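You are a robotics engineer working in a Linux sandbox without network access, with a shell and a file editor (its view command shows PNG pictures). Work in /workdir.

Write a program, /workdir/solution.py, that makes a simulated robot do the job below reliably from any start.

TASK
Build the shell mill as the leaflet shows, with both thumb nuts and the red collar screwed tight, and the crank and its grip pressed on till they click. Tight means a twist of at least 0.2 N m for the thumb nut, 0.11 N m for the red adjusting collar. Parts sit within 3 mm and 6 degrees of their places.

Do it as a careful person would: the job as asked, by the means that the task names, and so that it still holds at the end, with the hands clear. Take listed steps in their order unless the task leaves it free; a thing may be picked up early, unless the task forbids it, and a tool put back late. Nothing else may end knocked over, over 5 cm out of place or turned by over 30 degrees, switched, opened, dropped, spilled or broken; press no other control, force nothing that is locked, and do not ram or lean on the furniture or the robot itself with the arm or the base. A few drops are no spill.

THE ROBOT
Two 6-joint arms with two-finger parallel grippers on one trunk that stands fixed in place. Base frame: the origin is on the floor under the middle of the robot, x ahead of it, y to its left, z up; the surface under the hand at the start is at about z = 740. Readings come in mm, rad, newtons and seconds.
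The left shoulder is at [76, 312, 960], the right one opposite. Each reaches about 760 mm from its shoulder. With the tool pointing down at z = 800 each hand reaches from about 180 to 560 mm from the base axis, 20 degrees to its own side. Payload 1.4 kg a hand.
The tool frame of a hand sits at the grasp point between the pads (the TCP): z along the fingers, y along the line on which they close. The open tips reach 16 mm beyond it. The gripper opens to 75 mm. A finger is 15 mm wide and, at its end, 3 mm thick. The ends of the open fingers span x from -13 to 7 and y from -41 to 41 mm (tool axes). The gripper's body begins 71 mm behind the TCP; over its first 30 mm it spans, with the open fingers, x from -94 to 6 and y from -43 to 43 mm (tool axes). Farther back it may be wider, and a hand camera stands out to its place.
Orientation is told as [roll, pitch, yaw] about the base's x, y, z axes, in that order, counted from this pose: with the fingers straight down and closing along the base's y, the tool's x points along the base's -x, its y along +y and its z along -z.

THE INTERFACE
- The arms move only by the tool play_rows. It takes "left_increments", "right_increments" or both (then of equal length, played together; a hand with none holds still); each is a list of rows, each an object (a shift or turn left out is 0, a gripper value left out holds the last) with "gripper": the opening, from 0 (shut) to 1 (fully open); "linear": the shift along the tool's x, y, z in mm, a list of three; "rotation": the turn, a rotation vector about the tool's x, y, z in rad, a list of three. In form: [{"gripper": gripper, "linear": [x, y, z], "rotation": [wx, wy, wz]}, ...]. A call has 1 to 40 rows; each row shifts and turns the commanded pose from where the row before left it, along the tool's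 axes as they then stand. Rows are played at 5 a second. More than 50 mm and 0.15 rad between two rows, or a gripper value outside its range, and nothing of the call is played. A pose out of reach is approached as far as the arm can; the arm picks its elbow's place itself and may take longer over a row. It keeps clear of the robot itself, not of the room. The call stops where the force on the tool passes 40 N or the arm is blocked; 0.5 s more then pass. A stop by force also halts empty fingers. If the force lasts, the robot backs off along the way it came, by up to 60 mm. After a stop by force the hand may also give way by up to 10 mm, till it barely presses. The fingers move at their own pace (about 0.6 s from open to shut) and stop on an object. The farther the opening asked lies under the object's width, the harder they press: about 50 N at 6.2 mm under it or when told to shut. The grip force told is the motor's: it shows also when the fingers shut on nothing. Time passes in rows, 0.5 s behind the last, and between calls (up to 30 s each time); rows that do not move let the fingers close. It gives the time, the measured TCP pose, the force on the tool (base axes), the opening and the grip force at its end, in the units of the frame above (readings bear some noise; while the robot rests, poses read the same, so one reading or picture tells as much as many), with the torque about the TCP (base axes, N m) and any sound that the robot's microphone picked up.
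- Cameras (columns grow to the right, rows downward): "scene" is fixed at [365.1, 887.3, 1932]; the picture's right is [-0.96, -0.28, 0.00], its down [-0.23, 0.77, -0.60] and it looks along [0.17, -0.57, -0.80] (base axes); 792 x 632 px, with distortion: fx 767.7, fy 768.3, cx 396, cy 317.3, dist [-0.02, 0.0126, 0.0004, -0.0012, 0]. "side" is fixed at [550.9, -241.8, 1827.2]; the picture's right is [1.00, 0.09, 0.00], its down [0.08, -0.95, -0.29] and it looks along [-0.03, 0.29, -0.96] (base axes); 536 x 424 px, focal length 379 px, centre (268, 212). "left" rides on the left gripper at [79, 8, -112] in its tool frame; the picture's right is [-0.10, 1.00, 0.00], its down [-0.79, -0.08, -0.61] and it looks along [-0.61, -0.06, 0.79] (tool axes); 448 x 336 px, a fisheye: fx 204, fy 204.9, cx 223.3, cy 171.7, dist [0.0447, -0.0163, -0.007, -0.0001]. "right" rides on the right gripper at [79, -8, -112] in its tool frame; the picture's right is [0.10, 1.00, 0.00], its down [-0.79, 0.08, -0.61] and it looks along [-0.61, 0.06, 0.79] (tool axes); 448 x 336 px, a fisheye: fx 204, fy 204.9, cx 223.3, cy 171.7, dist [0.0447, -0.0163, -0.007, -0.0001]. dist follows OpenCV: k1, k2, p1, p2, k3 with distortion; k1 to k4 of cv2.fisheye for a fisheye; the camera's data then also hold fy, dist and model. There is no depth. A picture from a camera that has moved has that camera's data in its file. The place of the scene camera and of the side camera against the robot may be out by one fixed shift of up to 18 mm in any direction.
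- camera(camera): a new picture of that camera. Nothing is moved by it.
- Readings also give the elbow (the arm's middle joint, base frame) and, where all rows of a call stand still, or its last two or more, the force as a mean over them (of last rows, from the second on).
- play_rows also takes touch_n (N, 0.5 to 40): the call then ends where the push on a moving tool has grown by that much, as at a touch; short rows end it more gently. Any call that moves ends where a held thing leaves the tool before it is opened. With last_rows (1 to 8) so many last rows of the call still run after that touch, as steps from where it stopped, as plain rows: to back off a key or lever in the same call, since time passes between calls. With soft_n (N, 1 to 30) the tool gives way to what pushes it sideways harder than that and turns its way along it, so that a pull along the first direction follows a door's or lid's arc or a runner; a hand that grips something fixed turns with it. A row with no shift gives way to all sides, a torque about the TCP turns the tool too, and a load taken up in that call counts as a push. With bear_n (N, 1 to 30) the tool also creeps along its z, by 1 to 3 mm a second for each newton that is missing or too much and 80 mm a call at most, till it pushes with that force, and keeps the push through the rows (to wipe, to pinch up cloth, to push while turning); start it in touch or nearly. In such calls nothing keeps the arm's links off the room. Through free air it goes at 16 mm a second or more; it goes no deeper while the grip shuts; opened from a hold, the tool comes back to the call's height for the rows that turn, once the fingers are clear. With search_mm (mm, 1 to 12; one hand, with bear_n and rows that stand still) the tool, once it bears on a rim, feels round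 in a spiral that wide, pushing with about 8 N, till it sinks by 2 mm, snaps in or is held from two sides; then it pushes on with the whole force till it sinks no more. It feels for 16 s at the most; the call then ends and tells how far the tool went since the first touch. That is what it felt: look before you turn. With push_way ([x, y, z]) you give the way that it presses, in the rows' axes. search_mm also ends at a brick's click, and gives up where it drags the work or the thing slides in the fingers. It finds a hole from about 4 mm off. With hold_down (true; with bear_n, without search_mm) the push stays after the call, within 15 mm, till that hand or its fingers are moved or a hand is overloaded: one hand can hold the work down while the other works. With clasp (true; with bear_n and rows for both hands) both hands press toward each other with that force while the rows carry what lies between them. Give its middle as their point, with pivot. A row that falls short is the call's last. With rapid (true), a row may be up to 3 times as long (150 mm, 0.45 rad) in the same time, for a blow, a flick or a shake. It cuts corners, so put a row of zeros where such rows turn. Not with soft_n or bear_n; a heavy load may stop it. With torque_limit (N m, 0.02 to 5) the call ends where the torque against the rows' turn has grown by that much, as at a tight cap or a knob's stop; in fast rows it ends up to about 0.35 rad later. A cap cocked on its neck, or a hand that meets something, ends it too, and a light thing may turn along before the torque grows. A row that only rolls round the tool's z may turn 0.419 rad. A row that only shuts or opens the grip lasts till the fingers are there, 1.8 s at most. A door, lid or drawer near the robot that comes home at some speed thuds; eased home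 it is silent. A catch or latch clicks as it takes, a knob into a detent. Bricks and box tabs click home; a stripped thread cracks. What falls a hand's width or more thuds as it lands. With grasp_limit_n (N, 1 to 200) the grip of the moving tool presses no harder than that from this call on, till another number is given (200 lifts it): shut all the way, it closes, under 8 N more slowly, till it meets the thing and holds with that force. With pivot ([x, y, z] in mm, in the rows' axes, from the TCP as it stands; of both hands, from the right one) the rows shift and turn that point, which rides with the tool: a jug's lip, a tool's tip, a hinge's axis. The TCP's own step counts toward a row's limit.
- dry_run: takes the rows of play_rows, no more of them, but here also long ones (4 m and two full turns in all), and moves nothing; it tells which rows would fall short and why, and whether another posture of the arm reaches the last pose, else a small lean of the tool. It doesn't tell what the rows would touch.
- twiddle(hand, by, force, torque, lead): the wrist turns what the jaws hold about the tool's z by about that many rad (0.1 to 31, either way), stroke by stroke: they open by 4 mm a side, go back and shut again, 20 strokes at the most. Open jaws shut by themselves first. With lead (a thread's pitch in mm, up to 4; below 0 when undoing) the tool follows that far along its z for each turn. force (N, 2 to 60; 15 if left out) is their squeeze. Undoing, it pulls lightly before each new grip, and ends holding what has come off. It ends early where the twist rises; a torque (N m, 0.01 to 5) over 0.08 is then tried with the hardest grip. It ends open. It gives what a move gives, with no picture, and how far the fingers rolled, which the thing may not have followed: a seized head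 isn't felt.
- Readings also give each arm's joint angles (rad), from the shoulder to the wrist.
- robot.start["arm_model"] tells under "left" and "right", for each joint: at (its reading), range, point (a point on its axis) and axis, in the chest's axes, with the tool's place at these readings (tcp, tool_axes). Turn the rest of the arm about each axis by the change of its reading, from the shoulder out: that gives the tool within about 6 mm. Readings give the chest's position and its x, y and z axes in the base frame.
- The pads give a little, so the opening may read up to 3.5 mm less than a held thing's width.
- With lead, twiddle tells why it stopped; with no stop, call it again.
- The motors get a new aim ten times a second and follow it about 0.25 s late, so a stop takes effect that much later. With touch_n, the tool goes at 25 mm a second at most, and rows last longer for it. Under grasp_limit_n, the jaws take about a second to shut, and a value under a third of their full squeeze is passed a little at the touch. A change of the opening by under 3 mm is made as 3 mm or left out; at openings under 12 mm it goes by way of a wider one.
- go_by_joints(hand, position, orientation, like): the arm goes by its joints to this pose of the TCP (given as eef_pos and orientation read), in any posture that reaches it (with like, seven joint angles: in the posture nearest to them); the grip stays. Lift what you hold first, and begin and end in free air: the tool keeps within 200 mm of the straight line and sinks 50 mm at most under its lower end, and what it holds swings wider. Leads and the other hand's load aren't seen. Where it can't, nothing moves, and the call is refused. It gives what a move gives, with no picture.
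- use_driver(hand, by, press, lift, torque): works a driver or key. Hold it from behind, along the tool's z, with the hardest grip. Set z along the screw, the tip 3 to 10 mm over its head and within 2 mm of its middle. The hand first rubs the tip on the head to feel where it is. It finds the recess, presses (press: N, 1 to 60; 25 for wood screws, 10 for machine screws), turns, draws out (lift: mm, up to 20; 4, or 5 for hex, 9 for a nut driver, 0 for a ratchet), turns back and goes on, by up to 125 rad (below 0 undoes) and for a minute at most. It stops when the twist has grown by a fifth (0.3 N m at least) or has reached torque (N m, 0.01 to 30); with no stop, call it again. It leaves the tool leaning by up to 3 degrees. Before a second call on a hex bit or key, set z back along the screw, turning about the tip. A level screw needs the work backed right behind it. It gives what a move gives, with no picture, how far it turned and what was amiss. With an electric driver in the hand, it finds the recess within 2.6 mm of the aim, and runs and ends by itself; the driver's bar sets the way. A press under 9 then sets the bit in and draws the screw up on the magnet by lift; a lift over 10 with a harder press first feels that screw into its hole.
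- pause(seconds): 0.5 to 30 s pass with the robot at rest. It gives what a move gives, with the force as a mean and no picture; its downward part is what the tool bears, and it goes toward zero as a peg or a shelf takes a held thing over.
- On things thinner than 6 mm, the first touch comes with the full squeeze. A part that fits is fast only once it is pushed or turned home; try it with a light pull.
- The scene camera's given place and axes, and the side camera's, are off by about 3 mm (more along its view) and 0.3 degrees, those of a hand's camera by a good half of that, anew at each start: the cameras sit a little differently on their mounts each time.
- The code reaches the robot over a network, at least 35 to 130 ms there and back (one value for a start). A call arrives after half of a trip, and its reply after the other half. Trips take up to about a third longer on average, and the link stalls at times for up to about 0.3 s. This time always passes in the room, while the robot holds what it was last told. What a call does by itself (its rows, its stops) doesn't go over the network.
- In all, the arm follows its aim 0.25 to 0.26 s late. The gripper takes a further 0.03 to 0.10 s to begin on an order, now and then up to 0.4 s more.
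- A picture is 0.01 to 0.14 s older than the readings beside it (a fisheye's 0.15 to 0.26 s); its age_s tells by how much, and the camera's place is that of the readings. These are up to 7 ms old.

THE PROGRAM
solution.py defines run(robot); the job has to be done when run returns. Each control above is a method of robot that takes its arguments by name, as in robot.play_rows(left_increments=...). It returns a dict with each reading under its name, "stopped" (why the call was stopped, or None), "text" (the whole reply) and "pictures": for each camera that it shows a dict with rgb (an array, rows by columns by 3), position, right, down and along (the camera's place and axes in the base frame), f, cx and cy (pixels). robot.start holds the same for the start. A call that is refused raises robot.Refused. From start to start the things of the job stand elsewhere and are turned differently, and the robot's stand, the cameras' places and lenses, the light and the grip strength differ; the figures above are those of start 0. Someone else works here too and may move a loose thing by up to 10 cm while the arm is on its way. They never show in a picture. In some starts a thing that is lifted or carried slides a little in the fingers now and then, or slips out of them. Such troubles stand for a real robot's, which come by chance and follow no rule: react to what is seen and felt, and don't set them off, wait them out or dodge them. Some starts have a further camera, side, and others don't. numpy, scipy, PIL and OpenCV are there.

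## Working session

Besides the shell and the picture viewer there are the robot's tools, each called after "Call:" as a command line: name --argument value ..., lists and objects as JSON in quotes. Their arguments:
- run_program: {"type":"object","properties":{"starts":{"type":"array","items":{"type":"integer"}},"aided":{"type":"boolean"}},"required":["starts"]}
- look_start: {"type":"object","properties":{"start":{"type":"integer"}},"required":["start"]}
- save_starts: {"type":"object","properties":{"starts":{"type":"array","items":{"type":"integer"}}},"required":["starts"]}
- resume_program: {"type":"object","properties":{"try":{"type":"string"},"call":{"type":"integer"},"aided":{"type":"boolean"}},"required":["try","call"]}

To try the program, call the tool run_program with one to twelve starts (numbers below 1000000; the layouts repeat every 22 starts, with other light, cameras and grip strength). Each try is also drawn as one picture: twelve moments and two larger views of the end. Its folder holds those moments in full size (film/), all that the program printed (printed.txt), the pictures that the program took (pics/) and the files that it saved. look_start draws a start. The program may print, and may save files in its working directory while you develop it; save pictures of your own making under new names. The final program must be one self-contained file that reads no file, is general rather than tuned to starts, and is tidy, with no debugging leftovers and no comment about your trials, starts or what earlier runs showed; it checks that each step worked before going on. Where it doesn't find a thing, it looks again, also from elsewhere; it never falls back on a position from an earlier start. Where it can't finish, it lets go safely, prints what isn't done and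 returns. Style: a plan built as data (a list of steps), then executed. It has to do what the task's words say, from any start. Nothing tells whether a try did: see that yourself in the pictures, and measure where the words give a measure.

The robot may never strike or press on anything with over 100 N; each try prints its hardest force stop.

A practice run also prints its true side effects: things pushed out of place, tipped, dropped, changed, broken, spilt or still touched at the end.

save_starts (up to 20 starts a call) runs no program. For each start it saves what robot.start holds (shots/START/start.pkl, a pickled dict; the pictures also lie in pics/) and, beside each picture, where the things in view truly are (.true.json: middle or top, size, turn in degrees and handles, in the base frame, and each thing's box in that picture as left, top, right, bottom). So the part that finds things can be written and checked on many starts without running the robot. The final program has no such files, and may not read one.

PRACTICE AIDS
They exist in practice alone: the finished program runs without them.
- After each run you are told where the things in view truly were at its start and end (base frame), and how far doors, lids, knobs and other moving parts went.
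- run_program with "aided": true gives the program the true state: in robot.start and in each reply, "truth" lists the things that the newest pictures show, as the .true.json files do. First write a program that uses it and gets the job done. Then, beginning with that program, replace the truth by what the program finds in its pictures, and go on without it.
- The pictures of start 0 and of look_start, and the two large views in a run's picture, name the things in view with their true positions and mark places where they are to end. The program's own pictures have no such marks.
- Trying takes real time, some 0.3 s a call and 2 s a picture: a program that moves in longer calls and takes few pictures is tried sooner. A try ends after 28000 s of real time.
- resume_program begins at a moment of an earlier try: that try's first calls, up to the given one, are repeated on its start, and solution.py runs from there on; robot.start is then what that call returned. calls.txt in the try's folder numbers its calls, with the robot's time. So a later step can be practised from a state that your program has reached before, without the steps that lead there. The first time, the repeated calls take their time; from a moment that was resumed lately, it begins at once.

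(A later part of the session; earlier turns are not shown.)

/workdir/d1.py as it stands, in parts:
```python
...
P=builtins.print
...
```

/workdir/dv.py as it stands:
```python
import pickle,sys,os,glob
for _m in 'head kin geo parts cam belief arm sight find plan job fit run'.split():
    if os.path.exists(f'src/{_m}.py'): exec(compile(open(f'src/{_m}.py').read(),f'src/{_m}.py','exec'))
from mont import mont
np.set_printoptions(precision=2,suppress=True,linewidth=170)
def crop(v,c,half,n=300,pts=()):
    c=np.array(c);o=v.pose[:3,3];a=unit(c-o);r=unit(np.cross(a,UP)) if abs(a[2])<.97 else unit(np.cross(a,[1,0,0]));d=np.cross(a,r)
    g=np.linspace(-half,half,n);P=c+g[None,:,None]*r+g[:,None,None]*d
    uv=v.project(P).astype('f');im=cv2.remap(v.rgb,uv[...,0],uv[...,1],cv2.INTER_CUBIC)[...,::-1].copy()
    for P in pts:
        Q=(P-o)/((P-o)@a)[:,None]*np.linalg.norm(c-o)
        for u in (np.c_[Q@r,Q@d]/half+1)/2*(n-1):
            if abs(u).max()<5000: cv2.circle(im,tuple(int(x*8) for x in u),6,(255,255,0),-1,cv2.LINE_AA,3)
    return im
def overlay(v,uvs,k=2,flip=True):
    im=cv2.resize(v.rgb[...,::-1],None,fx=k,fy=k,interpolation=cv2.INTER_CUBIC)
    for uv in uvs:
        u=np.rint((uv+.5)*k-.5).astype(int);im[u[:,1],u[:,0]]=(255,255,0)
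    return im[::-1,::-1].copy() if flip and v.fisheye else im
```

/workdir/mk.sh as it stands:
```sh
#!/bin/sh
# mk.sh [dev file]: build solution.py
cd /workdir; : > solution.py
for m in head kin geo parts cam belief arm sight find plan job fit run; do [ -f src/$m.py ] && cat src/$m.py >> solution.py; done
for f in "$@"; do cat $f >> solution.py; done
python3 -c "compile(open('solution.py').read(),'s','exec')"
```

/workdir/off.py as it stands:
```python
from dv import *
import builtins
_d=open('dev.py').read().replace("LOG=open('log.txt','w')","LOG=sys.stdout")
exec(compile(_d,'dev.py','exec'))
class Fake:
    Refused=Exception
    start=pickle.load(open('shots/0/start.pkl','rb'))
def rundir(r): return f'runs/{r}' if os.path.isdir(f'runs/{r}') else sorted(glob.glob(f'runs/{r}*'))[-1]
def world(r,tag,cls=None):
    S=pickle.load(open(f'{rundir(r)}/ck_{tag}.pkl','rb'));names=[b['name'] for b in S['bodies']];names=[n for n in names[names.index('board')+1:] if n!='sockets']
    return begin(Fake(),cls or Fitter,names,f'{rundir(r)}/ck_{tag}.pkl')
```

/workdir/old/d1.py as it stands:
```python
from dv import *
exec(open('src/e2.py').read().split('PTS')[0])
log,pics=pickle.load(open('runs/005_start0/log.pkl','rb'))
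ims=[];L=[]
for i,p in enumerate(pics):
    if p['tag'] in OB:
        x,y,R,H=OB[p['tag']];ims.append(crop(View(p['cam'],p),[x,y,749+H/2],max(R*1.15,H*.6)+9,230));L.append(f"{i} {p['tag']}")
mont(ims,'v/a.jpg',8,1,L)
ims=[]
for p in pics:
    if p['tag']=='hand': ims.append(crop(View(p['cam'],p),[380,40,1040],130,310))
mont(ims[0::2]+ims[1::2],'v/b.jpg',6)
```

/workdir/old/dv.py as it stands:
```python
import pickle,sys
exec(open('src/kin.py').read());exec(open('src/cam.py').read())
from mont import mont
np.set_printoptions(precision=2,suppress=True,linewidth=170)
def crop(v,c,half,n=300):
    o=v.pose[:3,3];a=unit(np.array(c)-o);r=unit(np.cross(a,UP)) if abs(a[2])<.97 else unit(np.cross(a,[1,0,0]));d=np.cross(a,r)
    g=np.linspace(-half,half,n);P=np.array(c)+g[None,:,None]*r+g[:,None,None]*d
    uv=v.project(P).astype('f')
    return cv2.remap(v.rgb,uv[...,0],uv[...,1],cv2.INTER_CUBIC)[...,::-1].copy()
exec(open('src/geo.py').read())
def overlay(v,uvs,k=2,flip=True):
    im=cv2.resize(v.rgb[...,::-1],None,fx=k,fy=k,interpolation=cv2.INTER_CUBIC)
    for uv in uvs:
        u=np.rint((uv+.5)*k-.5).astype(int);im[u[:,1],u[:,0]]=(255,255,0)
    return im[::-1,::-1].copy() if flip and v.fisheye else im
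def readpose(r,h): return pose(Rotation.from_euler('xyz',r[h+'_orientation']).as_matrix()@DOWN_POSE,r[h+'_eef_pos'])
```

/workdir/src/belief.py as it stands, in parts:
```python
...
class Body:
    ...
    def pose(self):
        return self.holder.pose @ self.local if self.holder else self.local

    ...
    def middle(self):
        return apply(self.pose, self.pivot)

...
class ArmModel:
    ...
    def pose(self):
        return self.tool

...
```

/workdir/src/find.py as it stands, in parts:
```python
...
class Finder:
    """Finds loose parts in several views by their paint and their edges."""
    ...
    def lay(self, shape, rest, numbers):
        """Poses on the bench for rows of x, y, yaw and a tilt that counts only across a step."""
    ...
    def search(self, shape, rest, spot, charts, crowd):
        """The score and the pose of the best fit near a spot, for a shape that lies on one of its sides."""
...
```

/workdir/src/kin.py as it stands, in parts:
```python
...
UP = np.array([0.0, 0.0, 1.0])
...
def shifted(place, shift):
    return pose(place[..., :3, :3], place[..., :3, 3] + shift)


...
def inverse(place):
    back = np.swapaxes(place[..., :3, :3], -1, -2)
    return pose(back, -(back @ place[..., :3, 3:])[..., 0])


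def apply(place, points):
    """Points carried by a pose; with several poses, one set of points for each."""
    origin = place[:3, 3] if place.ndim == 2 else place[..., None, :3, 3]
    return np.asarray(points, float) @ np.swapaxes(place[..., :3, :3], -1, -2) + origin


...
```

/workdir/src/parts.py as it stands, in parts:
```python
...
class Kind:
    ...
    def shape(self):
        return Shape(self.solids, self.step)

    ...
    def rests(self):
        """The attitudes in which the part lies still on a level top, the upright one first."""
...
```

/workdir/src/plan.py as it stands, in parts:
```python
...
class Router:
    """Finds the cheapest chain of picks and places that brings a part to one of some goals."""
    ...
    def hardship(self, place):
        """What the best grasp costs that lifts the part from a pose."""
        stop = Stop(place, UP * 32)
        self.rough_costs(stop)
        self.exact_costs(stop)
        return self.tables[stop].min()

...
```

```bash
cd /workdir; cat > dq.sh <<'P'
#!/bin/sh
for d in runs/$1_*; do echo; echo "== $d"; grep -E "DROP|Setback|found|GAVE|CRASH|shove|STOPPED|TEXT|  move" $d/log.txt | grep -v "on purpose" | awk '/DROP/{on=$3; if($3=="left"||$3=="right") on="nut"; printf "\n%s %s h%s:",$1,on,$NF;next} /  move/{if(on)printf " m";next} on{sub(/^\[[0-9]*\] /,"");sub(/Setback: /,"");sub(/found [a-z ]*:/,"");sub(/no grasp brings the .* to its place/,"NOGRASP");printf " | %s",substr($0,1,70)}'; done; echo
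P
chmod +x dq.sh; ./dq.sh 049
```

```text
== runs/049_start2005

[186] foot h53: | 0.60 | 0.55 m m m
[265] spindle h125: | 0.48 | 0.53 m m
[322] sweeper h69: | 0.61 | 0.66 m m
[391] cone h106: | 0.75 | 0.67 m m
[454] worm h93: | 0.62 | 0.49 m m
[523] housing h156: | 0.74 | 0.76 m m
[599] ring h93: | 0.43 | 0.46 m m
[664] hopper h58: | 0.66 | 0.61 m m | TEXT heard: thud
[726] guard h123: | 0.74(t12) | 0.58(t13) m m | TEXT heard: thud
[797] bridge h138: | 0.73 | 0.72 m m
[871] top h102: | 0.76 | 0.72 m m
[953] nut h54: | 0.59(t45) | 0.54(t46) m m
[1120] nut h128: | 0.78 | 0.72 m m
[1414] collar h128: | 0.84 | 0.78 m m
[1539] crank h96: | 0.62 | 0.60 m m | TEXT heard: snap m
[1619] brush h55: | 0.44(t88) | 0.41(t88) | 0.53(t89) | 0.41(t88) | NOGRASP | 0.51(t88) | 0.44(t88) | 0.51(t88) | 0.44(t88) m m m
[1806] grip h81: | 0.52 | 0.49 m m | TEXT heard: snap
== runs/049_start2009

[138] foot h70: | 0.72 | 0.64 m m | TEXT heard: thud
[194] spindle h147: | 0.44(t50) | 0.44(t93) | 0.50(t97) | 0.50(t91) | NOGRASP | 0.50(t88) | 0.56(t90) | NOGRASP | 0.48(t90) | 0.51(t90) | NOGRASP | 0.50(t88) | 0.50(t92) | NOGRASP | 0.51(t88) | 0.47(t90) | NOGRASP | 0.51(t86) | 0.43(t92) | 0.48(t90) | 0.37(t94) | NOGRASP | 0.39(t95) | 0.55(t91) | 0.47(t92) |   shove spindle [ 0. 55.  0.] | NOGRASP | 0.47(t84) | 0.42(t92) | 0.45(t91) | 0.47(t89) | NOGRASP | 0.49(t89) | 0.53(t91) | 0.55(t91) | NOGRASP | 0.52(t90) | 0.52(t91) | NOGRASP | 0.49(t88) | 0.51(t90) | NOGRASP | GAVE UP spindle
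== runs/049_start2014

[195] foot h87: | 0.38(t180) | 0.41(t83) | 0.37(t64) | 0.29(t69) m m
[287] spindle h125: | 0.50 | 0.53 m | the spindle doesn't go on m | the spindle doesn't go on m | the spindle doesn't go on m | the spindle doesn't go on | 0.49(t92) | 0.41(t93) | 0.46(t88) | 0.44(t94) | NOGRASP | 0.50(t93) | 0.50(t92) m | the spindle doesn't go on | 0.36(t89) | 0.64(t79) | 0.50(t89) | NOGRASP | 0.47(t93) | 0.50(t90) | NOGRASP | 0.49(t87) | 0.49(t91) | 0.52(t92) | 0.50(t93) |   shove spindle [-39. -39.   0.] | NOGRASP | 0.50(t92) | 0.55(t90) | NOGRASP | 0.54(t92) | 0.44(t91) | 0.39(t91) | 0.36(t91) m | the spindle doesn't go on | GAVE UP spindle
== runs/049_start2020

[244] foot h54: | 0.34(t67) | 0.25(t73) | 0.34(t71) | 0.27(t76) m m | the foot doesn't go on | 0.70(t2) | 0.60 m m
[438] spindle h86: | 0.42(t90) | 0.47(t89) | 0.44(t92) | 0.45(t90) | 0.47(t90) | 0.46(t92) | NOGRASP | 0.49(t91) | 0.47(t92) m m m
[584] sweeper h88: | 0.55 | 0.65 m m | TEXT heard: thud
[654] cone h135: | 0.63 | 0.55 m | STOPPED stopped in row 5 (left hand): the held thing left the tool; th | the cone has slipped out of the jaws | 0.63 | 0.61 m m
[750] worm h25: | 0.58 | 0.55 m m
[812] housing h74: | 0.77 | 0.80 m m m
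[896] ring h64: | 0.57 | 0.43 | 0.56 | 0.47 m m
[985] hopper h35: | 0.67 | 0.64 m m
[1049] guard h92: | 0.76 | 0.62 m m | TEXT heard: thud
[1107] bridge h154: | 0.72 | 0.62 m m
[1189] top h114: | 0.70 | 0.60 m m
[1259] nut h101: | 0.76 | 0.61 m m
[1415] nut h108: | 0.73 | 0.71 m m | TEXT heard: thud
[1757] collar h154: | 0.84 | 0.71 m m | STOPPED stopped in row 5 (right hand): the held thing left the tool; t | the crank has slipped out of the jaws | 0.60 | 0.62 m | TEXT heard: thud
[1904] crank h155: | 0.60 | 0.65 m m | TEXT heard: snap m
[1994] brush h59: | 0.48(t87) | 0.44(t88) | 0.50(t87) | 0.49(t88) m m m m
[2135] grip h116: | 0.50 | 0.54 m m | TEXT heard: snap
```

```bash
cd /workdir && for s in 2005 2009 2014 2020; do grep CHECKPOINT runs/049_start$s/log.txt | awk '{printf "%s:%s ",$3,$7}'; echo; done; cat > d3.py <<'P'
from d1 import *
import re
r='049_start2009'
for f in sorted(glob.glob(f'runs/{r}/ck_f*.pkl'))[1:]:
    t=re.search(r'ck_(.*)\.pkl',f)[1];w=world(r,t);b=w.parts['spindle']
    if not b.known: continue
    z=w.plank.pose[2,3]
    P(t,(apply(inverse(w.mill.pose)@b.pose,b.pivot)+[555,-100,749]).round(1),'axis',b.pose[:3,2].round(2),'h',round(Router(w,b).hardship(b.pose),1),end=' ')
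    F=Finder.__new__(Finder);F.world=w
    pl=F.lay(b.shape,b.kind.rests[1],np.array([[*b.middle[:2],math.atan2(b.pose[1,2],b.pose[0,2]),0]]))[0]
    P('laid',(apply(pl,b.pivot)[2]-z).round(1),round(Router(w,b).hardship(pl),1),round(Router(w,b).hardship(shifted(pl,UP*(z-apply(pl,b.shape.skin)[:,2].min()))),1))
P
timeout 200 python3 d3.py
```

```text
0:26 1:30 2:35 f187:36 3:43 f266:45 4:50 f323:52 5:57 f392:58 6:62 f455:63 7:68 f524:69 8:74 f600:75 9:82 f665:83 10:87 f727:89 11:94 f798:95 12:100 f872:102 13:107 f954:108 14:113 f1121:114 15:121 16:122 f1415:123 17:129 f1540:130 18:135 f1620:137 f1670:160 19:181 f1807:181 end:186 
0:25 1:29 2:29 f139:30 3:35 f195:36 f227:66 f243:84 f259:102 f275:119 f291:136 f339:168 f366:192 f400:223 f422:241 f438:258 f454:274 end:274 
0:26 f59:27 1:34 2:34 f196:36 3:52 f288:53 f364:60 f464:63 f552:67 f653:70 f714:100 f802:106 f833:126 f850:139 f890:162 f907:178 f1034:203 end:204 
0:27 1:33 2:39 f245:40 f375:64 3:69 f439:71 f508:105 4:112 f585:113 5:118 f655:119 f684:122 6:126 f751:128 7:132 f813:139 8:148 f897:149 9:161 f986:163 10:167 f1050:169 11:174 f1108:175 12:180 f1190:181 13:186 f1260:187 14:194 f1416:195 15:202 16:203 f1758:204 17:209 f1873:210 f1905:213 18:219 f1995:222 19:248 f2136:249 end:254 
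f227 [701.7 218.  747.7] axis [-0.24  0.97 -0.  ] h inf laid -3.0 inf inf
f243 [701.6 219.2 746.9] axis [-0.26  0.96  0.01] h inf laid -3.0 inf inf
f259 [698.3 220.3 748.2] axis [-0.27  0.96  0.01] h inf laid -3.0 inf inf
f275 [704.4 212.4 745.4] axis [-0.2   0.98 -0.04] h inf laid -3.0 inf inf
f291 [693.8 238.3 748.6] axis [-0.26  0.96  0.01] h inf laid -3.0 inf inf
f339 [362.4  94.8 753. ] axis [ 0.27  0.96 -0.1 ] h inf laid 6.0 1.3 -2.1
f400 [695.6 256.8 745.1] axis [ 0.25 -0.97 -0.  ] h inf laid -3.0 inf inf
f422 [714.9 185.9 744.6] axis [-0.17  0.98 -0.05] h inf laid -3.0 inf inf
f438 [706.3 212.6 745.3] axis [ 0.31 -0.95 -0.04] h inf laid -3.0 inf inf
f454 [705.6 216.5 745.3] axis [-0.23  0.97 -0.01] h inf laid -3.0 inf inf
```

```bash
cd /workdir; ls -ld --time-style=+%H:%M runs/04[789]_*/film.png | awk '{print $6,$7}' | sed 's/runs\///;s/\/film.png//' | tr '\n' ' '; echo; for s in 2005 2009 2014 2020; do ls -l --time-style=+%H:%M -tr runs/049_start$s/ck_*.pkl | awk '{sub(/.*ck_/,"",$7);sub(/.pkl/,"",$7);printf "%s=%s ",$7,$6}'; echo; ls runs/049_start$s/pics/*.png | wc -l; done; ps aux --sort=-%cpu | head -5 | cut -c1-150
```

```text
00:00 047_start2002 00:00 047_start2003 00:00 047_start2004 00:00 047_start2005 00:00 047_start2006 00:00 047_start2007 00:00 047_start2008 00:00 047_start2009 00:00 047_start2010 00:00 047_start2011 00:00 048_start2012 00:00 048_start2013 00:00 048_start2014 00:00 048_start2015 00:00 048_start2016 00:00 048_start2017 00:00 048_start2018 00:00 048_start2019 00:00 048_start2020 00:00 048_start2021 00:00 048_start2022 00:00 048_start2023 00:00 049_start2005 00:00 049_start2009 00:00 049_start2014 00:00 049_start2020 
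0=16:13 1=16:15 2=16:18 f187=16:18 3=16:21 f266=16:21 4=16:23 f323=16:23 5=16:26 f392=16:26 6=16:28 f455=16:29 7=16:31 f524=16:31 8=16:34 f600=16:34 9=16:36 f665=16:37 10=16:39 f727=16:40 11=16:43 f798=16:44 12=16:46 f872=16:47 13=16:49 f954=16:50 14=16:59 f1121=17:00 15=17:19 16=17:26 f1415=17:26 17=17:33 f1540=17:34 18=17:38 f1620=17:38 f1670=17:41 19=17:45 f1807=17:46 end=17:48 
564
0=16:13 1=16:16 2=16:16 f139=16:16 3=16:18 f195=16:18 f227=16:20 f243=16:21 f259=16:22 f275=16:23 f291=16:24 f339=16:27 f366=16:29 f400=16:31 f422=16:33 f438=16:34 f454=16:35 end=16:35 
188
0=16:13 f59=16:13 1=16:18 2=16:18 f196=16:18 3=16:21 f288=16:22 f364=16:26 f464=16:31 f552=16:35 f653=16:42 f714=16:46 f802=16:50 f833=16:52 f850=16:53 f890=16:55 f907=16:56 f1034=17:04 end=17:06 
376
0=16:13 1=16:16 2=16:20 f245=16:21 f375=16:27 3=16:29 f439=16:30 f508=16:33 4=16:36 f585=16:36 5=16:39 f655=16:39 f684=16:41 6=16:44 f751=16:45 7=16:47 f813=16:47 8=16:50 f897=16:50 9=16:53 f986=16:54 10=16:56 f1050=16:56 11=16:58 f1108=16:59 12=17:03 f1190=17:03 13=17:07 f1260=17:08 14=17:22 f1416=17:22 15=17:43 16=17:47 f1758=17:47 17=17:51 f1873=17:52 f1905=17:53 18=17:56 f1995=17:57 19=18:03 f2136=18:04 end=18:09 
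667
USER       PID %CPU %MEM    VSZ   RSS TTY      STAT START   TIME COMMAND
root      9226  0.7  0.0      0     0 ?        I    08:00   4:50 [kdamond.0]
root         1  0.5  0.3  67196 14956 ?        S<Ll Dec23   6:06 /process_api --firecracker-init --addr 0.0.0.0:2024 --max-ws-buffer-size 32768 --bloc
root     13767  0.0  0.0      0     0 ?        I    17:50   0:00 [kworker/1:1-virtio_vsock]
```

```bash
cd /workdir && cp old/final_b.py solution.py && diff -r old/src_047 src | grep -c '^[<>]'; grep -n "def fetch" -A28 src/job.py; grep -n "def offer" -A10 src/find.py | head -14; grep -n "SUPPORTED =" src/*.py
```

```text
134
351:    def fetch(self, body, goals, keep_clear=()):
352-        """Takes a part in a hold that suits one of the goals, putting it down on the way if need be."""
353-        for _ in range(6):
354-            self.confirm(body)
355-            start = Stop(body.pose, UP * max(32.0, self.headroom(body, body.pose)))
356-            move = None
357-            try:
358-                move = self.next_move(body, start, goals, keep_clear)
359-                self.take(body, move)
360-            except Setback:
361-                if body.middle[2] < self.plank.pose[2, 3] + 35:
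362-                    stuck = not move and body.score > 0.35 and self.setbacks > 2
363-                    body.score = 0.0  # it may lie otherwise than it seemed to, so it is to be found anew
364-                    if stuck:
365-                        self.shove(body)
366-                raise
367-            move.arm.glide(shifted(move.arm.tool, start.way))
368-            self.track(move.arm, [self.look(move.arm.name)])
369-            if move.stop in goals:
370-                return move
371-            self.put_down(move.arm, move.place)
372-        raise Setback(f"the {body.name} can't be turned the right way")
373-
374-    def move_to_free_spot(self, body, keep_clear=()):
375-        move = self.fetch(body, self.halts(body, body.kind.rests[:1], keep_clear), keep_clear)
376-        self.put_down(move.arm, move.place)
377-
378-    def clear_way(self, body, places):
379-        """Moves the other loose parts out of the room that a part takes up in these poses."""
191:    def offer(self, shape, place, charts):
192-        outline = apply(place, shape.middle + (shape.skin - shape.middle) * (1 + 3 / shape.radius))
193-        loose = np.ptp(self.world.floor(outline)) > 1 or abs(place[2, 2]) < 0.9
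194-        doubts = dict(tilt=5.0, height=1.5) if loose else dict(tilt=0.3, height=0.2)
195-        place, support = refine([chart.view for chart in charts], shape, place, [self.world.plank, *self.world.things],
196-                                spreads(yaw=6.0, level=3.0, **doubts))
197-        score = (self.score(shape, place[None], charts, 1.2)[0] + support) / 2
198-        on_table = apply(inverse(self.world.plank.pose) @ place, shape.middle)[0] > BENCH[0, 0]
199-        return Offer(on_table * score * (0.95 + 0.05 * place[2, 2]), shape, place, doubts)
200-
201:    def offers(self, kind, count, rounds):
202-        """The best fits of a kind at each of its likeliest spots."""
203-        tries = [(self.search(kind.shape, rest, spot, charts, 50), rest, spot, charts)
204-                 for spot, charts in self.spots(kind.shape, count) for rest in kind.rests]
src/sight.py:4:SUPPORTED = 0.25  # the least share of a shape's edges that a picture has to show
```

```bash
cd /workdir && awk '/DROP foot/{on=1} /CHECKPOINT 3 /{on=0} on' runs/049_start2014/log.txt | cut -c1-150 | head -40; echo; awk '/DROP foot/{on=1} /CHECKPOINT 3 /{on=0} on' runs/049_start2020/log.txt | cut -c1-150 | grep -v track | head -40; python3 sh.py 049_start2014 200-275 25 150 2 foot
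```

```text
[195] DROP foot 6 height 87
[196] Setback: dropped on purpose foot
[196]    at perform lower bring insert carry carry travel arrive
[196] CHECKPOINT f196 t 353.3 cpu 36
[205] found foot:0.38(t180)
[211] found foot:0.41(t83)
[237] found foot:0.37(t64)
[243] found foot:0.29(t69)
[245]   confirm foot 0.3
[245]   route foot cost 4.9 n 1 checked 2
[245]   move left (0, 0, 16.3) from [-159.   43.    9.] h-57 p-5 to [-0. -0. 58.] h-10 p65 short 6.0 cpu 0.7
[248]   hover 0.38
[250]   hover 0.31
[251]   grasp miss [ 0.58 -0.71  2.16]
[252]   grasp miss [ 0.01 -0.17  1.15]
[253]   gap 18.9 22 53.3
[255]   track 0.13 slid 0.0 0.0
[255]   track 0.28 slid 3.9 10.8 WIDE
[260]   track 0.25 slid 1.0 4.8
[260]   track 0.33 slid 1.5 1.9 WIDE
[263]   track 0.25 slid 0.6 0.4
[263]   track 0.41 slid 5.8 1.2 WIDE
[263]   gate miss [ 0.47  2.1  -3.39] [-0.9   0.97 -0.39] False
[267]   track 0.33 slid 0.7 1.1
[267]   gate miss [ 0.92 -0.37  4.53] [-0.42  0.77  0.62] False
[268]   sink [ 1.95 -0.02  3.44] [-0.05 -0.58  0.05]
[269]   sink [1.39 0.22 1.26] [-0.05 -0.36  0.04]
[269]   lowered [ 1.24  0.11 65.26] short 6.0
[273]   seated [-0.49  1.21 59.04] [-0.87  0.49 -0.  ] 0.33

[244] DROP foot 6 height 54
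[245] Setback: dropped on purpose foot
[245]    at perform lower bring insert carry carry travel arrive
[245] CHECKPOINT f245 t 443.3 cpu 40
[254] found foot:0.34(t67)
[260] found foot:0.25(t73)
[286] found foot:0.34(t71)
[292] found foot:0.27(t76)
[294]   confirm foot 0.6
[294]   route foot cost 8.0 n 2 checked 3
[294]   move left (0, 0, 16.3) from [-202.  130.    8.] h-25 p9 to [-142.  166.    7.] h56 p-12 short 0.0 cpu 2.2
[297]   hover 0.56
[299]   hover 0.54
[300]   grasp miss [ 0.46 -0.16  0.69]
[301]   gap 19.6 22 60.0
[313]   confirm foot 0.35
[313]   route foot cost 4.7 n 1 checked 2
[313]   move left (0, 0, 16.3) from [-149.  153.    9.] h-126 p-5 to [ 0. -0. 58.] h-0 p70 short 6.0 cpu 0.7
[316]   hover 0.20
[318]   hover 0.11
[319]   grasp miss [ 0.7   0.43 -0.69]
[320]   gap 19.2 22 60.3
[330]   gate miss [0.86 1.05 3.82] [ 0.78  0.77 -0.11] False
[334]   gate miss [-1.15  1.43  3.72] [0.06 0.76 0.22] False
[338]   gate miss [-1.56 -0.74  4.83] [ 0.07  0.49 -0.08] False
[342]   gate miss [-0.5   2.64  4.87] [0.09 0.45 0.16] False
[346]   gate miss [0.33 0.62 4.67] [0.13 0.22 0.02] False
[347]   sink [ 2.04 -2.18  8.75] [-0.09 -0.78 -0.1 ]
[348]   bore [-0.21  0.14  7.24]
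[349]   sink [ 2.14 -1.25  7.96] [-0.48 -0.51  0.1 ]
[353]   gate miss [0.02 0.23 3.71] [-0.1   0.24  0.14] True
[356]   sink [ 1.48 -1.94  8.26] [-0.19 -0.64 -0.02]
[357]   bore [ 0.1  -0.85  7.62]
[358]   sink [ 1.29 -1.08  8.69] [-0.55 -0.69  0.  ]
[362]   gate miss [-0.15  0.8   3.13] [0.17 0.31 0.12] False
[363]   sink [ 1.91 -1.99  8.86] [-0.16 -0.56 -0.12]
[364]   bore [ 0.7  -1.06  7.89]
[365]   sink [ 1.55 -1.61  8.85] [-0.43 -0.58 -0.02]
[369]   gate miss [ 1.08 -0.23  4.22] [ 0.05 -0.28  0.24] True
[372]   sink [ 2.   -2.98  8.6 ] [-0.7  -0.78 -0.38]Traceback (most recent call last):
  File "/workdir/sh.py", line 20, in <module>
    c=apply(T[fo],shape(fo).middle) if fo in T else c if fo[0].isalpha() else apply(T['base'],eval(fo))
                                                    ^
NameError: name 'c' is not defined
```

View /workdir/v/a.jpg

```text
The path /workdir/v/a.jpg does not exist. Please provide a valid path.
```

```bash
cd /workdir && cmp solution.py old/final_b.py && echo SAME && wc solution.py && ls && cat fin.sh && cat lint.py && diff -rq src old/src_047
```

```text
SAME
  2684  16450 139285 solution.py
L.sh
a0.py
a1.py
a2.py
a3.py
a4.py
a5.py
a6.py
a7.py
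d1.py
d2.py
d3.py
dev.py
dq.sh
dv.py
e1.py
ed.py
exp1.py
exp10.py
exp11.py
exp12.py
exp2.py
exp3.py
exp4.py
exp5.py
exp6.py
exp7.py
exp8.py
exp9.py
f0.py
f1.py
f2.py
f3.py
f4.py
f4.sh
f5.py
f6.py
f7.py
fin.sh
g1.py
g2.py
go.sh
gs.py
lg.sh
lint.py
mk.sh
mont.py
off.py
old
ov.py
pics
plot.py
q.sh
r1.py
r2.py
r3.py
r4.py
r5.py
runs
sh.py
shots
solution.py
src
st.py
start0
t1.py
t2.py
t3.py
t4.py
t5.py
t6.py
t7.py
t8.py
t9.py
tr.py
v
#!/bin/sh
# final build
cd /workdir; ./mk.sh; python3 - <<'P'
import re
s=''.join(l for l in open('solution.py') if not l.rstrip().endswith('#DEV'))
s=re.sub(r'\n+(# -{20})',r'\n\n\n\1',s).rstrip()+'\n'
open('solution.py','w').write(s);compile(s,'s','exec');print(len(s.splitlines()),'lines')
P
import ast,re,collections,builtins,symtable
s=open('solution.py').read();t=ast.parse(s)
cnt=collections.Counter(re.findall(r'[A-Za-z_]\w*',s))
for n in ast.walk(t):
    if isinstance(n,(ast.FunctionDef,ast.ClassDef)):
        if not n.name.startswith('__') and len(re.findall(r'(?<!def )\b'+n.name+r'\b',s))<1: print('unused def',n.name)
    if isinstance(n,ast.FunctionDef):
        st={x.id for x in ast.walk(n) if isinstance(x,ast.Name) and isinstance(x.ctx,ast.Store)}|{a.arg for a in n.args.args}
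        ld={x.id for x in ast.walk(n) if isinstance(x,ast.Name) and isinstance(x.ctx,ast.Load)}
        u=st-ld-{'_','self'}
        if u: print('unused local',n.name,u)
loads={x.id for x in ast.walk(t) if isinstance(x,ast.Name) and isinstance(x.ctx,ast.Load)}
al={x.attr for x in ast.walk(t) if isinstance(x,ast.Attribute) and isinstance(x.ctx,ast.Load)}
print('attrs never read',{x.attr for x in ast.walk(t) if isinstance(x,ast.Attribute) and isinstance(x.ctx,ast.Store)}-al)
print('defs never used',{n.name for n in ast.walk(t) if isinstance(n,ast.FunctionDef)}-al-loads)
top=symtable.symtable(s,'s','exec');G={x.get_name() for x in top.get_symbols() if x.is_assigned() or x.is_imported()}
print('globals never read',G-loads)
def walk(tb):
    for x in tb.get_symbols():
        if x.is_global() and x.get_name() not in G and not hasattr(builtins,x.get_name()): print('undefined',tb.get_name(),x.get_name())
    for c in tb.get_children(): walk(c)
walk(top)
Files src/fit.py and old/src_047/fit.py differ
Files src/job.py and old/src_047/job.py differ
Files src/parts.py and old/src_047/parts.py differ
Files src/plan.py and old/src_047/plan.py differ
```

```bash
cd /workdir && diff -u old/src_047/fit.py src/fit.py; diff -u old/src_047/job.py src/job.py; diff -u old/src_047/parts.py src/parts.py; diff -u old/src_047/plan.py src/plan.py
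```

```text
--- old/src_047/fit.py	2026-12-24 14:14:39.547987720 +0000
+++ src/fit.py	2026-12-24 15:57:25.377261388 +0000
@@ -157,7 +157,7 @@
         """The stop where a step's part comes to rest, with a way that begins above all that stands under it."""
         rest = shifted(self.seat_of(step), UP * step.travel)
         over_gate = (self.gate_pose(step.gates[0], rest) - rest)[2, 3] + 20
-        return Stop(rest, UP * max(over_gate, self.headroom(self.parts[step.part], rest)), step.slack)
+        return Stop(rest, UP * max(over_gate, self.headroom(self.parts[step.part], rest)), step.slack, fussy=True)
 
     def check_seat(self, body, seat, views, travel=0.0):
         """Makes sure that the views show a part on its seat, or up to travel above it; then it counts as fitted."""
--- old/src_047/job.py	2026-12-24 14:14:39.547942470 +0000
+++ src/job.py	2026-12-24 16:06:06.368479535 +0000
@@ -3,7 +3,7 @@
 # ---------------------------------------------------------------- looking and handling
 
 SURVEY = ((-165, 75), (-165, 230), (-165, 400), (20, 400), (20, 230), (105, 20))
-SURE_FIND = 0.45
+SURE_FIND, SHOVE = 0.45, 45.0
 
 
 def lean_of(place):
@@ -300,7 +300,7 @@
         """The first move toward the goals; failing that, one that tips the part over toward upright."""
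         router, lean = Router(self, body), lean_of(body.pose)
         rests = [rest for rest in body.kind.rests if lean_of(rest) < lean + 15]
-        halts = partial(self.halts, body, rests, keep_clear)
+        halts = cache(partial(self.halts, body, rests, keep_clear))
         try:
             return router.first_move(start, goals, halts)
         except Setback:
@@ -310,17 +310,59 @@
                 raise
             return router.first_move(start, self.halts(body, tipped, keep_clear), halts)
 
+    def shoves(self, arm, body):
+        """Clear pushes of the shut jaws against a part: the cost, the tool's first pose and its way."""
+        skin, before, after = apply(body.pose, body.shape.skin), Space(self, arm), Space(self, arm, [body])
+        attitudes = attitude(*(grid.ravel() * DEGREE for grid in np.meshgrid(range(-90, 91, 15), range(5, 50, 10))))
+        tightest, lowest = min(after.tree.query(skin)[0].min(), 4) - 1, min(self.open_air(skin).min(), 0) - 2
+        for way in circle(1, 0.39):
+            swept = skin + np.linspace(0.2, 1, 5)[:, None, None] * way * SHOVE
+            gaps, ahead = after.tree.query(swept)[0], apply(inverse(self.plank.pose), swept[-1])[:, 0]
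+            if gaps.min() < tightest or self.open_air(swept).min() < lowest or ahead.min() < BOARD[0, 0]:
+                continue
+            spot = (body.middle + self.random.choice(skin)) / 2
+            rear = ((skin - spot) @ way)[abs((skin - spot) @ np.cross(UP, way)) < 12].min(initial=0.0)
+            tip = np.append((spot + way * (rear - 16))[:2], skin[:, 2].min() + 7)
+            tools = pose(attitudes, tip) @ pose(position=-16 * UP)
+            first, last, over = (arm.joints_at(shifted(tools, shift)) for shift in (0, way * (SHOVE + 10), UP * 40))
+            costs = strain(arm, first) + strain(arm, last) + strain(arm, over)
+            tried = np.flatnonzero(np.isfinite(costs))
+            if len(tried):
+                rooms = [space.room(joints[tried], 0.0, 10.0, FLOOR_WORTH)
+                         for space, joints in ((before, first), (after, last), (before, over))]
+                costs += norm(swept[-1].mean(0) - SHOULDER[arm.name]) / 30 - min(gaps[-1].min(), 60) / 20
+                yield from ((costs[k], tools[k], way * (SHOVE + 10)) for k in tried[np.min(rooms, 0) > 3])
+
+    def shove(self, body):
+        """Pushes a part that can't be taken where it lies toward more open ground, if there is room for that."""
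+        arm = self.nearer_arm(body.middle)
+        self.park(self.other(arm))
+        self.shut_jaws(arm)
+        for _, tool, way in sorted(self.shoves(arm, body), key=lambda shove: shove[0])[:1]:
+            print("  shove", body.name, way.round())  #DEV
+            self.travel(arm, [arm.joints_at(shifted(tool, UP * 40))])
+            self.lock([self.look(arm.name, skip=[body])], [body])
+            arm.glide(tool, pace=5.0)
+            body.put(shifted(body.pose, way))
+            body.put(None)
+            arm.glide(shifted(tool, way), pace=4.0, free=False)
+            arm.glide(shifted(tool, 0.8 * way + UP * 50))
+
     def fetch(self, body, goals, keep_clear=()):
         """Takes a part in a hold that suits one of the goals, putting it down on the way if need be."""
         for _ in range(6):
             self.confirm(body)
             start = Stop(body.pose, UP * max(32.0, self.headroom(body, body.pose)))
+            move = None
             try:
                 move = self.next_move(body, start, goals, keep_clear)
                 self.take(body, move)
             except Setback:
                 if body.middle[2] < self.plank.pose[2, 3] + 35:
+                    stuck = not move and body.score > 0.35 and self.setbacks > 2
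                     body.score = 0.0  # it may lie otherwise than it seemed to, so it is to be found anew
+                    if stuck:
+                        self.shove(body)
                 raise
             move.arm.glide(shifted(move.arm.tool, start.way))
             self.track(move.arm, [self.look(move.arm.name)])
--- old/src_047/parts.py	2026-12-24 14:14:39.546217410 +0000
+++ src/parts.py	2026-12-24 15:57:25.376334958 +0000
@@ -26,18 +26,19 @@
 class Bite:
     """Where the jaws may take a part: a point between them, the width there, and the headings that fit.
 
-    graze is how far the finger tips may ride up on the part as they shut."""
+    graze is how far the finger tips may ride up on the part as they shut; endwise jaws shut along its z."""
     point: tuple
     width: float
     headings: tuple = tuple(range(0, 360, 10))
     cost: float = 0.0
     depth: float = 5.5
     graze: float = 0.0
+    endwise: bool = False
 
     def tools(self, heading, pitch):
         """Tool poses in the part's frame, with the finger tips a depth beyond the point."""
         anchor = np.stack([3.2 * abs(np.sin(2 * pitch)), 0 * pitch, 0 * pitch + 16 - self.depth], -1)
-        return pose(attitude(heading, pitch), self.point) @ pose(position=-anchor)
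+        return pose(attitude(heading, pitch) @ yawed(self.endwise * math.pi / 2), self.point) @ pose(position=-anchor)
 
 
 @dataclass(eq=False)
@@ -136,6 +137,34 @@
                   0, 0.02, [Bite((0, 0, 40), 12, depth=10), Bite((0, 0, 35), 12, cost=2.0, depth=4)]),
 }
 
+
+def by_ends(height, depth=3.5, y=0.0):
+    return Bite((0, y, height / 2), height, cost=3.0, depth=depth, endwise=True)
+
+
+def by_sides(z, width, **options):
+    return Bite((0, 0, z), width, cost=2.0, depth=3.5, **options)
+
+
+# Further bites for parts that have fallen over.
+SPARE_BITES = {KINDS[name]: bites for name, bites in {
+    "foot": [by_ends(20), by_sides(5, 15.4)],
+    "sweeper": [by_ends(12), by_sides(4, 18)],
+    "cone": [by_ends(24), by_sides(3.5, 36)],
+    "worm": [by_ends(24), by_sides(12, 23)],
+    "housing": [by_ends(32, depth=-14), by_sides(11, 60)],
+    "ring": [by_ends(26, depth=-10), by_sides(12, 58)],
+    "hopper": [Bite(yawed(h * DEGREE) @ (0, 39.5, 36), 3, (h, h + 180), 3.0, depth=4) for h in (40, 140, 220, 320)],
+    "guard": [by_ends(14), by_sides(1.5, 56)],
+    "bridge": [by_ends(20), by_sides(5, 25, headings=(90, 270))],
+    "top": [by_ends(23), by_sides(6, 15)],
+    "nut": [by_ends(14), by_sides(6, 27.6)],
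+    "collar": [by_ends(22, depth=0)],
+    "crank": [by_ends(18), by_ends(5.5, y=-28), by_sides(6, 22, headings=(90, 270)),
+              Bite((0, -28, 3), 14, (90, 270), 2.0, depth=3.5), Bite((0, -73.5, 15), 8, (0, 180), 4.0, depth=3.5)],
+    "grip": [by_ends(34), by_sides(9, 20.5)],
+}.items()}
+
 # The hand, in the tool's frame; a finger's inner face lies in y = 0.
 FINGER_SECTIONS = [[(x, y, z) for x in (back, 7) for y in (inner, outer)] for z, back, inner, outer in (
     (16, -7, 0, 1.2), (-12, -26, 0.3, 6), (-42, -55, 2, 18.5), (-58, -94, 0, 24), (-71, -94, 0, 24))]
--- old/src_047/plan.py	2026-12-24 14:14:39.548006040 +0000
+++ src/plan.py	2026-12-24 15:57:25.377097858 +0000
@@ -177,18 +177,19 @@
 
 # ---------------------------------------------------------------- choosing grasps
 
-PITCHES = np.radians(sorted([*range(-180, 180, 10), *range(-35, 70, 10), 57.5]))
+PITCHES = sorted([*range(-180, 180, 10), *range(-35, 70, 10), 57.5])
 SPARE_GAP, FLOOR_WORTH = 14.0, 3.0
 
 
 class Grasps:
     """All the ways to hold a kind of part; those that differ only by a likeness of the part share a family."""
 
-    def __init__(self, kind):
-        rows = [(bite, tool) for bite in kind.bites for tool in bite.tools(
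-            *(grid.ravel() for grid in np.meshgrid(np.radians(bite.headings), PITCHES)))]
+    def __init__(self, kind, bites):
+        rows = [(bite, tool) for bite in bites for tool in bite.tools(*(
+            grid.ravel() * DEGREE for grid in np.meshgrid(bite.headings, (-90, 90) if bite.endwise else PITCHES)))]
         self.bites, self.tools = [bite for bite, _ in rows], np.array([tool for _, tool in rows])
         self.widths, self.costs, grazes = np.array([(bite.width, bite.cost, bite.graze) for bite in self.bites]).T
+        self.spare = np.array([all(bite is not own for own in kind.bites) for bite in self.bites])
         self.gaps = np.minimum(self.widths + SPARE_GAP, FULL_GAP)
         marks = (kind.likenesses[:, None] @ self.tools).reshape(-1, len(rows), 16) @ np.sqrt(np.arange(2.5, 18))
         _, firsts, self.family = np.unique(marks.min(0).round(6), return_index=True, return_inverse=True)
@@ -203,18 +204,21 @@
 
 
 @cache
-def grasps_of(kind):
-    return Grasps(kind)
+def grasps_of(kind, fallen):
+    return Grasps(kind, kind.bites + SPARE_BITES.get(kind, []) if fallen else kind.bites)
 
 
 @dataclass(eq=False)
 class Stop:
-    """Where a part is taken or left, the way there, from how far off it may slide there, and the push it needs."""
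+    """Where a part is taken or left, the way there, from how far off it may slide there, and the push it needs.
+
+    No spare bite will do at a fussy stop."""
     place: np.ndarray
     way: np.ndarray
     slack: float = 0.0
     push: float = 0.0
     cost: float = 0.0
+    fussy: bool = False
 
 
 @dataclass
@@ -232,14 +236,14 @@
     """Finds the cheapest chain of picks and places that brings a part to one of some goals."""
 
     def __init__(self, world, body):
-        self.world, self.body, self.grasps = world, body, grasps_of(body.kind)
+        self.world, self.body, self.grasps = world, body, grasps_of(body.kind, bool(body.pose[2, 2] < 0.7))
         self.spaces = [Space(world, arm, [body], [world.other(arm).home]) for arm in world.arms.values()]
         self.costs, self.tables, self.shorts = {}, {}, {}
 
     def rough_costs(self, stop):
         """Rates each arm's grasps at a stop, leaving out the things round it."""
-        tools = stop.place @ self.grasps.tools
-        tried = np.flatnonzero(np.isfinite(self.grasps.costs) & (tools[:, 2, 2] < 0.2) & (abs(tools[:, 2, 1]) < 0.75))
+        tools, usable = stop.place @ self.grasps.tools, np.isfinite(self.grasps.costs) & ~(self.grasps.spare & stop.fussy)
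+        tried = np.flatnonzero(usable & (tools[:, 2, 2] < 0.2) & (abs(tools[:, 2, 1]) < 0.75))
         tried = tried[FLOOR_WORTH * self.spaces[0].floor_room(tools[tried], self.grasps.gaps[tried]) > 2.0]
         self.costs[stop] = np.full((2, len(tools)), np.inf)
         for costs, space in zip(self.costs[stop], self.spaces):
@@ -294,29 +298,32 @@
         for hold_for, stop_for in reversed(trail):
             holds.insert(0, hold_for[index[0]])
             index.insert(0, stop_for[holds[0]])
-        return reached.min(), [layer[k] for layer, k in zip(layers, index)], holds
+        return reached.min() + 4 * len(holds), [layer[k] for layer, k in zip(layers, index)], holds
 
-    def checked_chain(self, layers):
+    def checked_chain(self, layers, checks):
+        """The best chain through stops whose costs are exact, after so many more stops have been worked out."""
         for stop in itertools.chain(*layers):
             if stop not in self.tables:
                 self.rough_costs(stop)
-        for _ in range(25 + 10 * self.world.setbacks):
-            cost, stops, holds = self.chain(layers)
+        for _ in range(checks):
+            cost, stops, _ = self.chain(layers)
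             unchecked = [stop for stop in (stops[0], *stops[::-1]) if stop not in self.shorts]
             if cost == np.inf or not unchecked:
-                return cost + 4 * len(holds), stops, holds
+                break
             self.exact_costs(unchecked[0])
-        return np.inf, [], []
+        layers = [[stop for stop in layer if stop in self.shorts] for layer in layers]
+        return self.chain(layers) if all(layers) else (np.inf, [], [])
 
     def first_move(self, start, goals, halts):
         """The first move of the best chain; halts() gives the stops where the part may be put down on the way."""
-        best = self.checked_chain([[start], goals])
-        between_stops = halts() if best[0] > 13 else []
-        for count in (1, 2, 3):
-            if between_stops and best[0] > 6 + 7 * count:
-                longer = self.checked_chain([[start], *[between_stops] * count, goals])
-                best = longer if longer[0] < best[0] else best
-        cost, stops, holds = best
+        checks = 25 + 10 * self.world.setbacks
+        cost = self.checked_chain([[start], goals], checks)[0]
+        between_stops = halts() if cost > 13 else []
+        routes = [[[start], *[between_stops] * count, goals] for count in range(4 if between_stops else 1)]
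+        for count, layers in enumerate(routes):
+            if count and cost > 6 + 7 * count:
+                cost = min(cost, self.checked_chain(layers, checks)[0])
+        cost, stops, holds = min((self.checked_chain(layers, 0) for layers in routes), key=lambda chain: chain[0])
         if cost == np.inf:
             raise Setback(f"no grasp brings the {self.body.name} to its place")
         side, family = divmod(holds[0], len(self.tables[start]) // 2)
```

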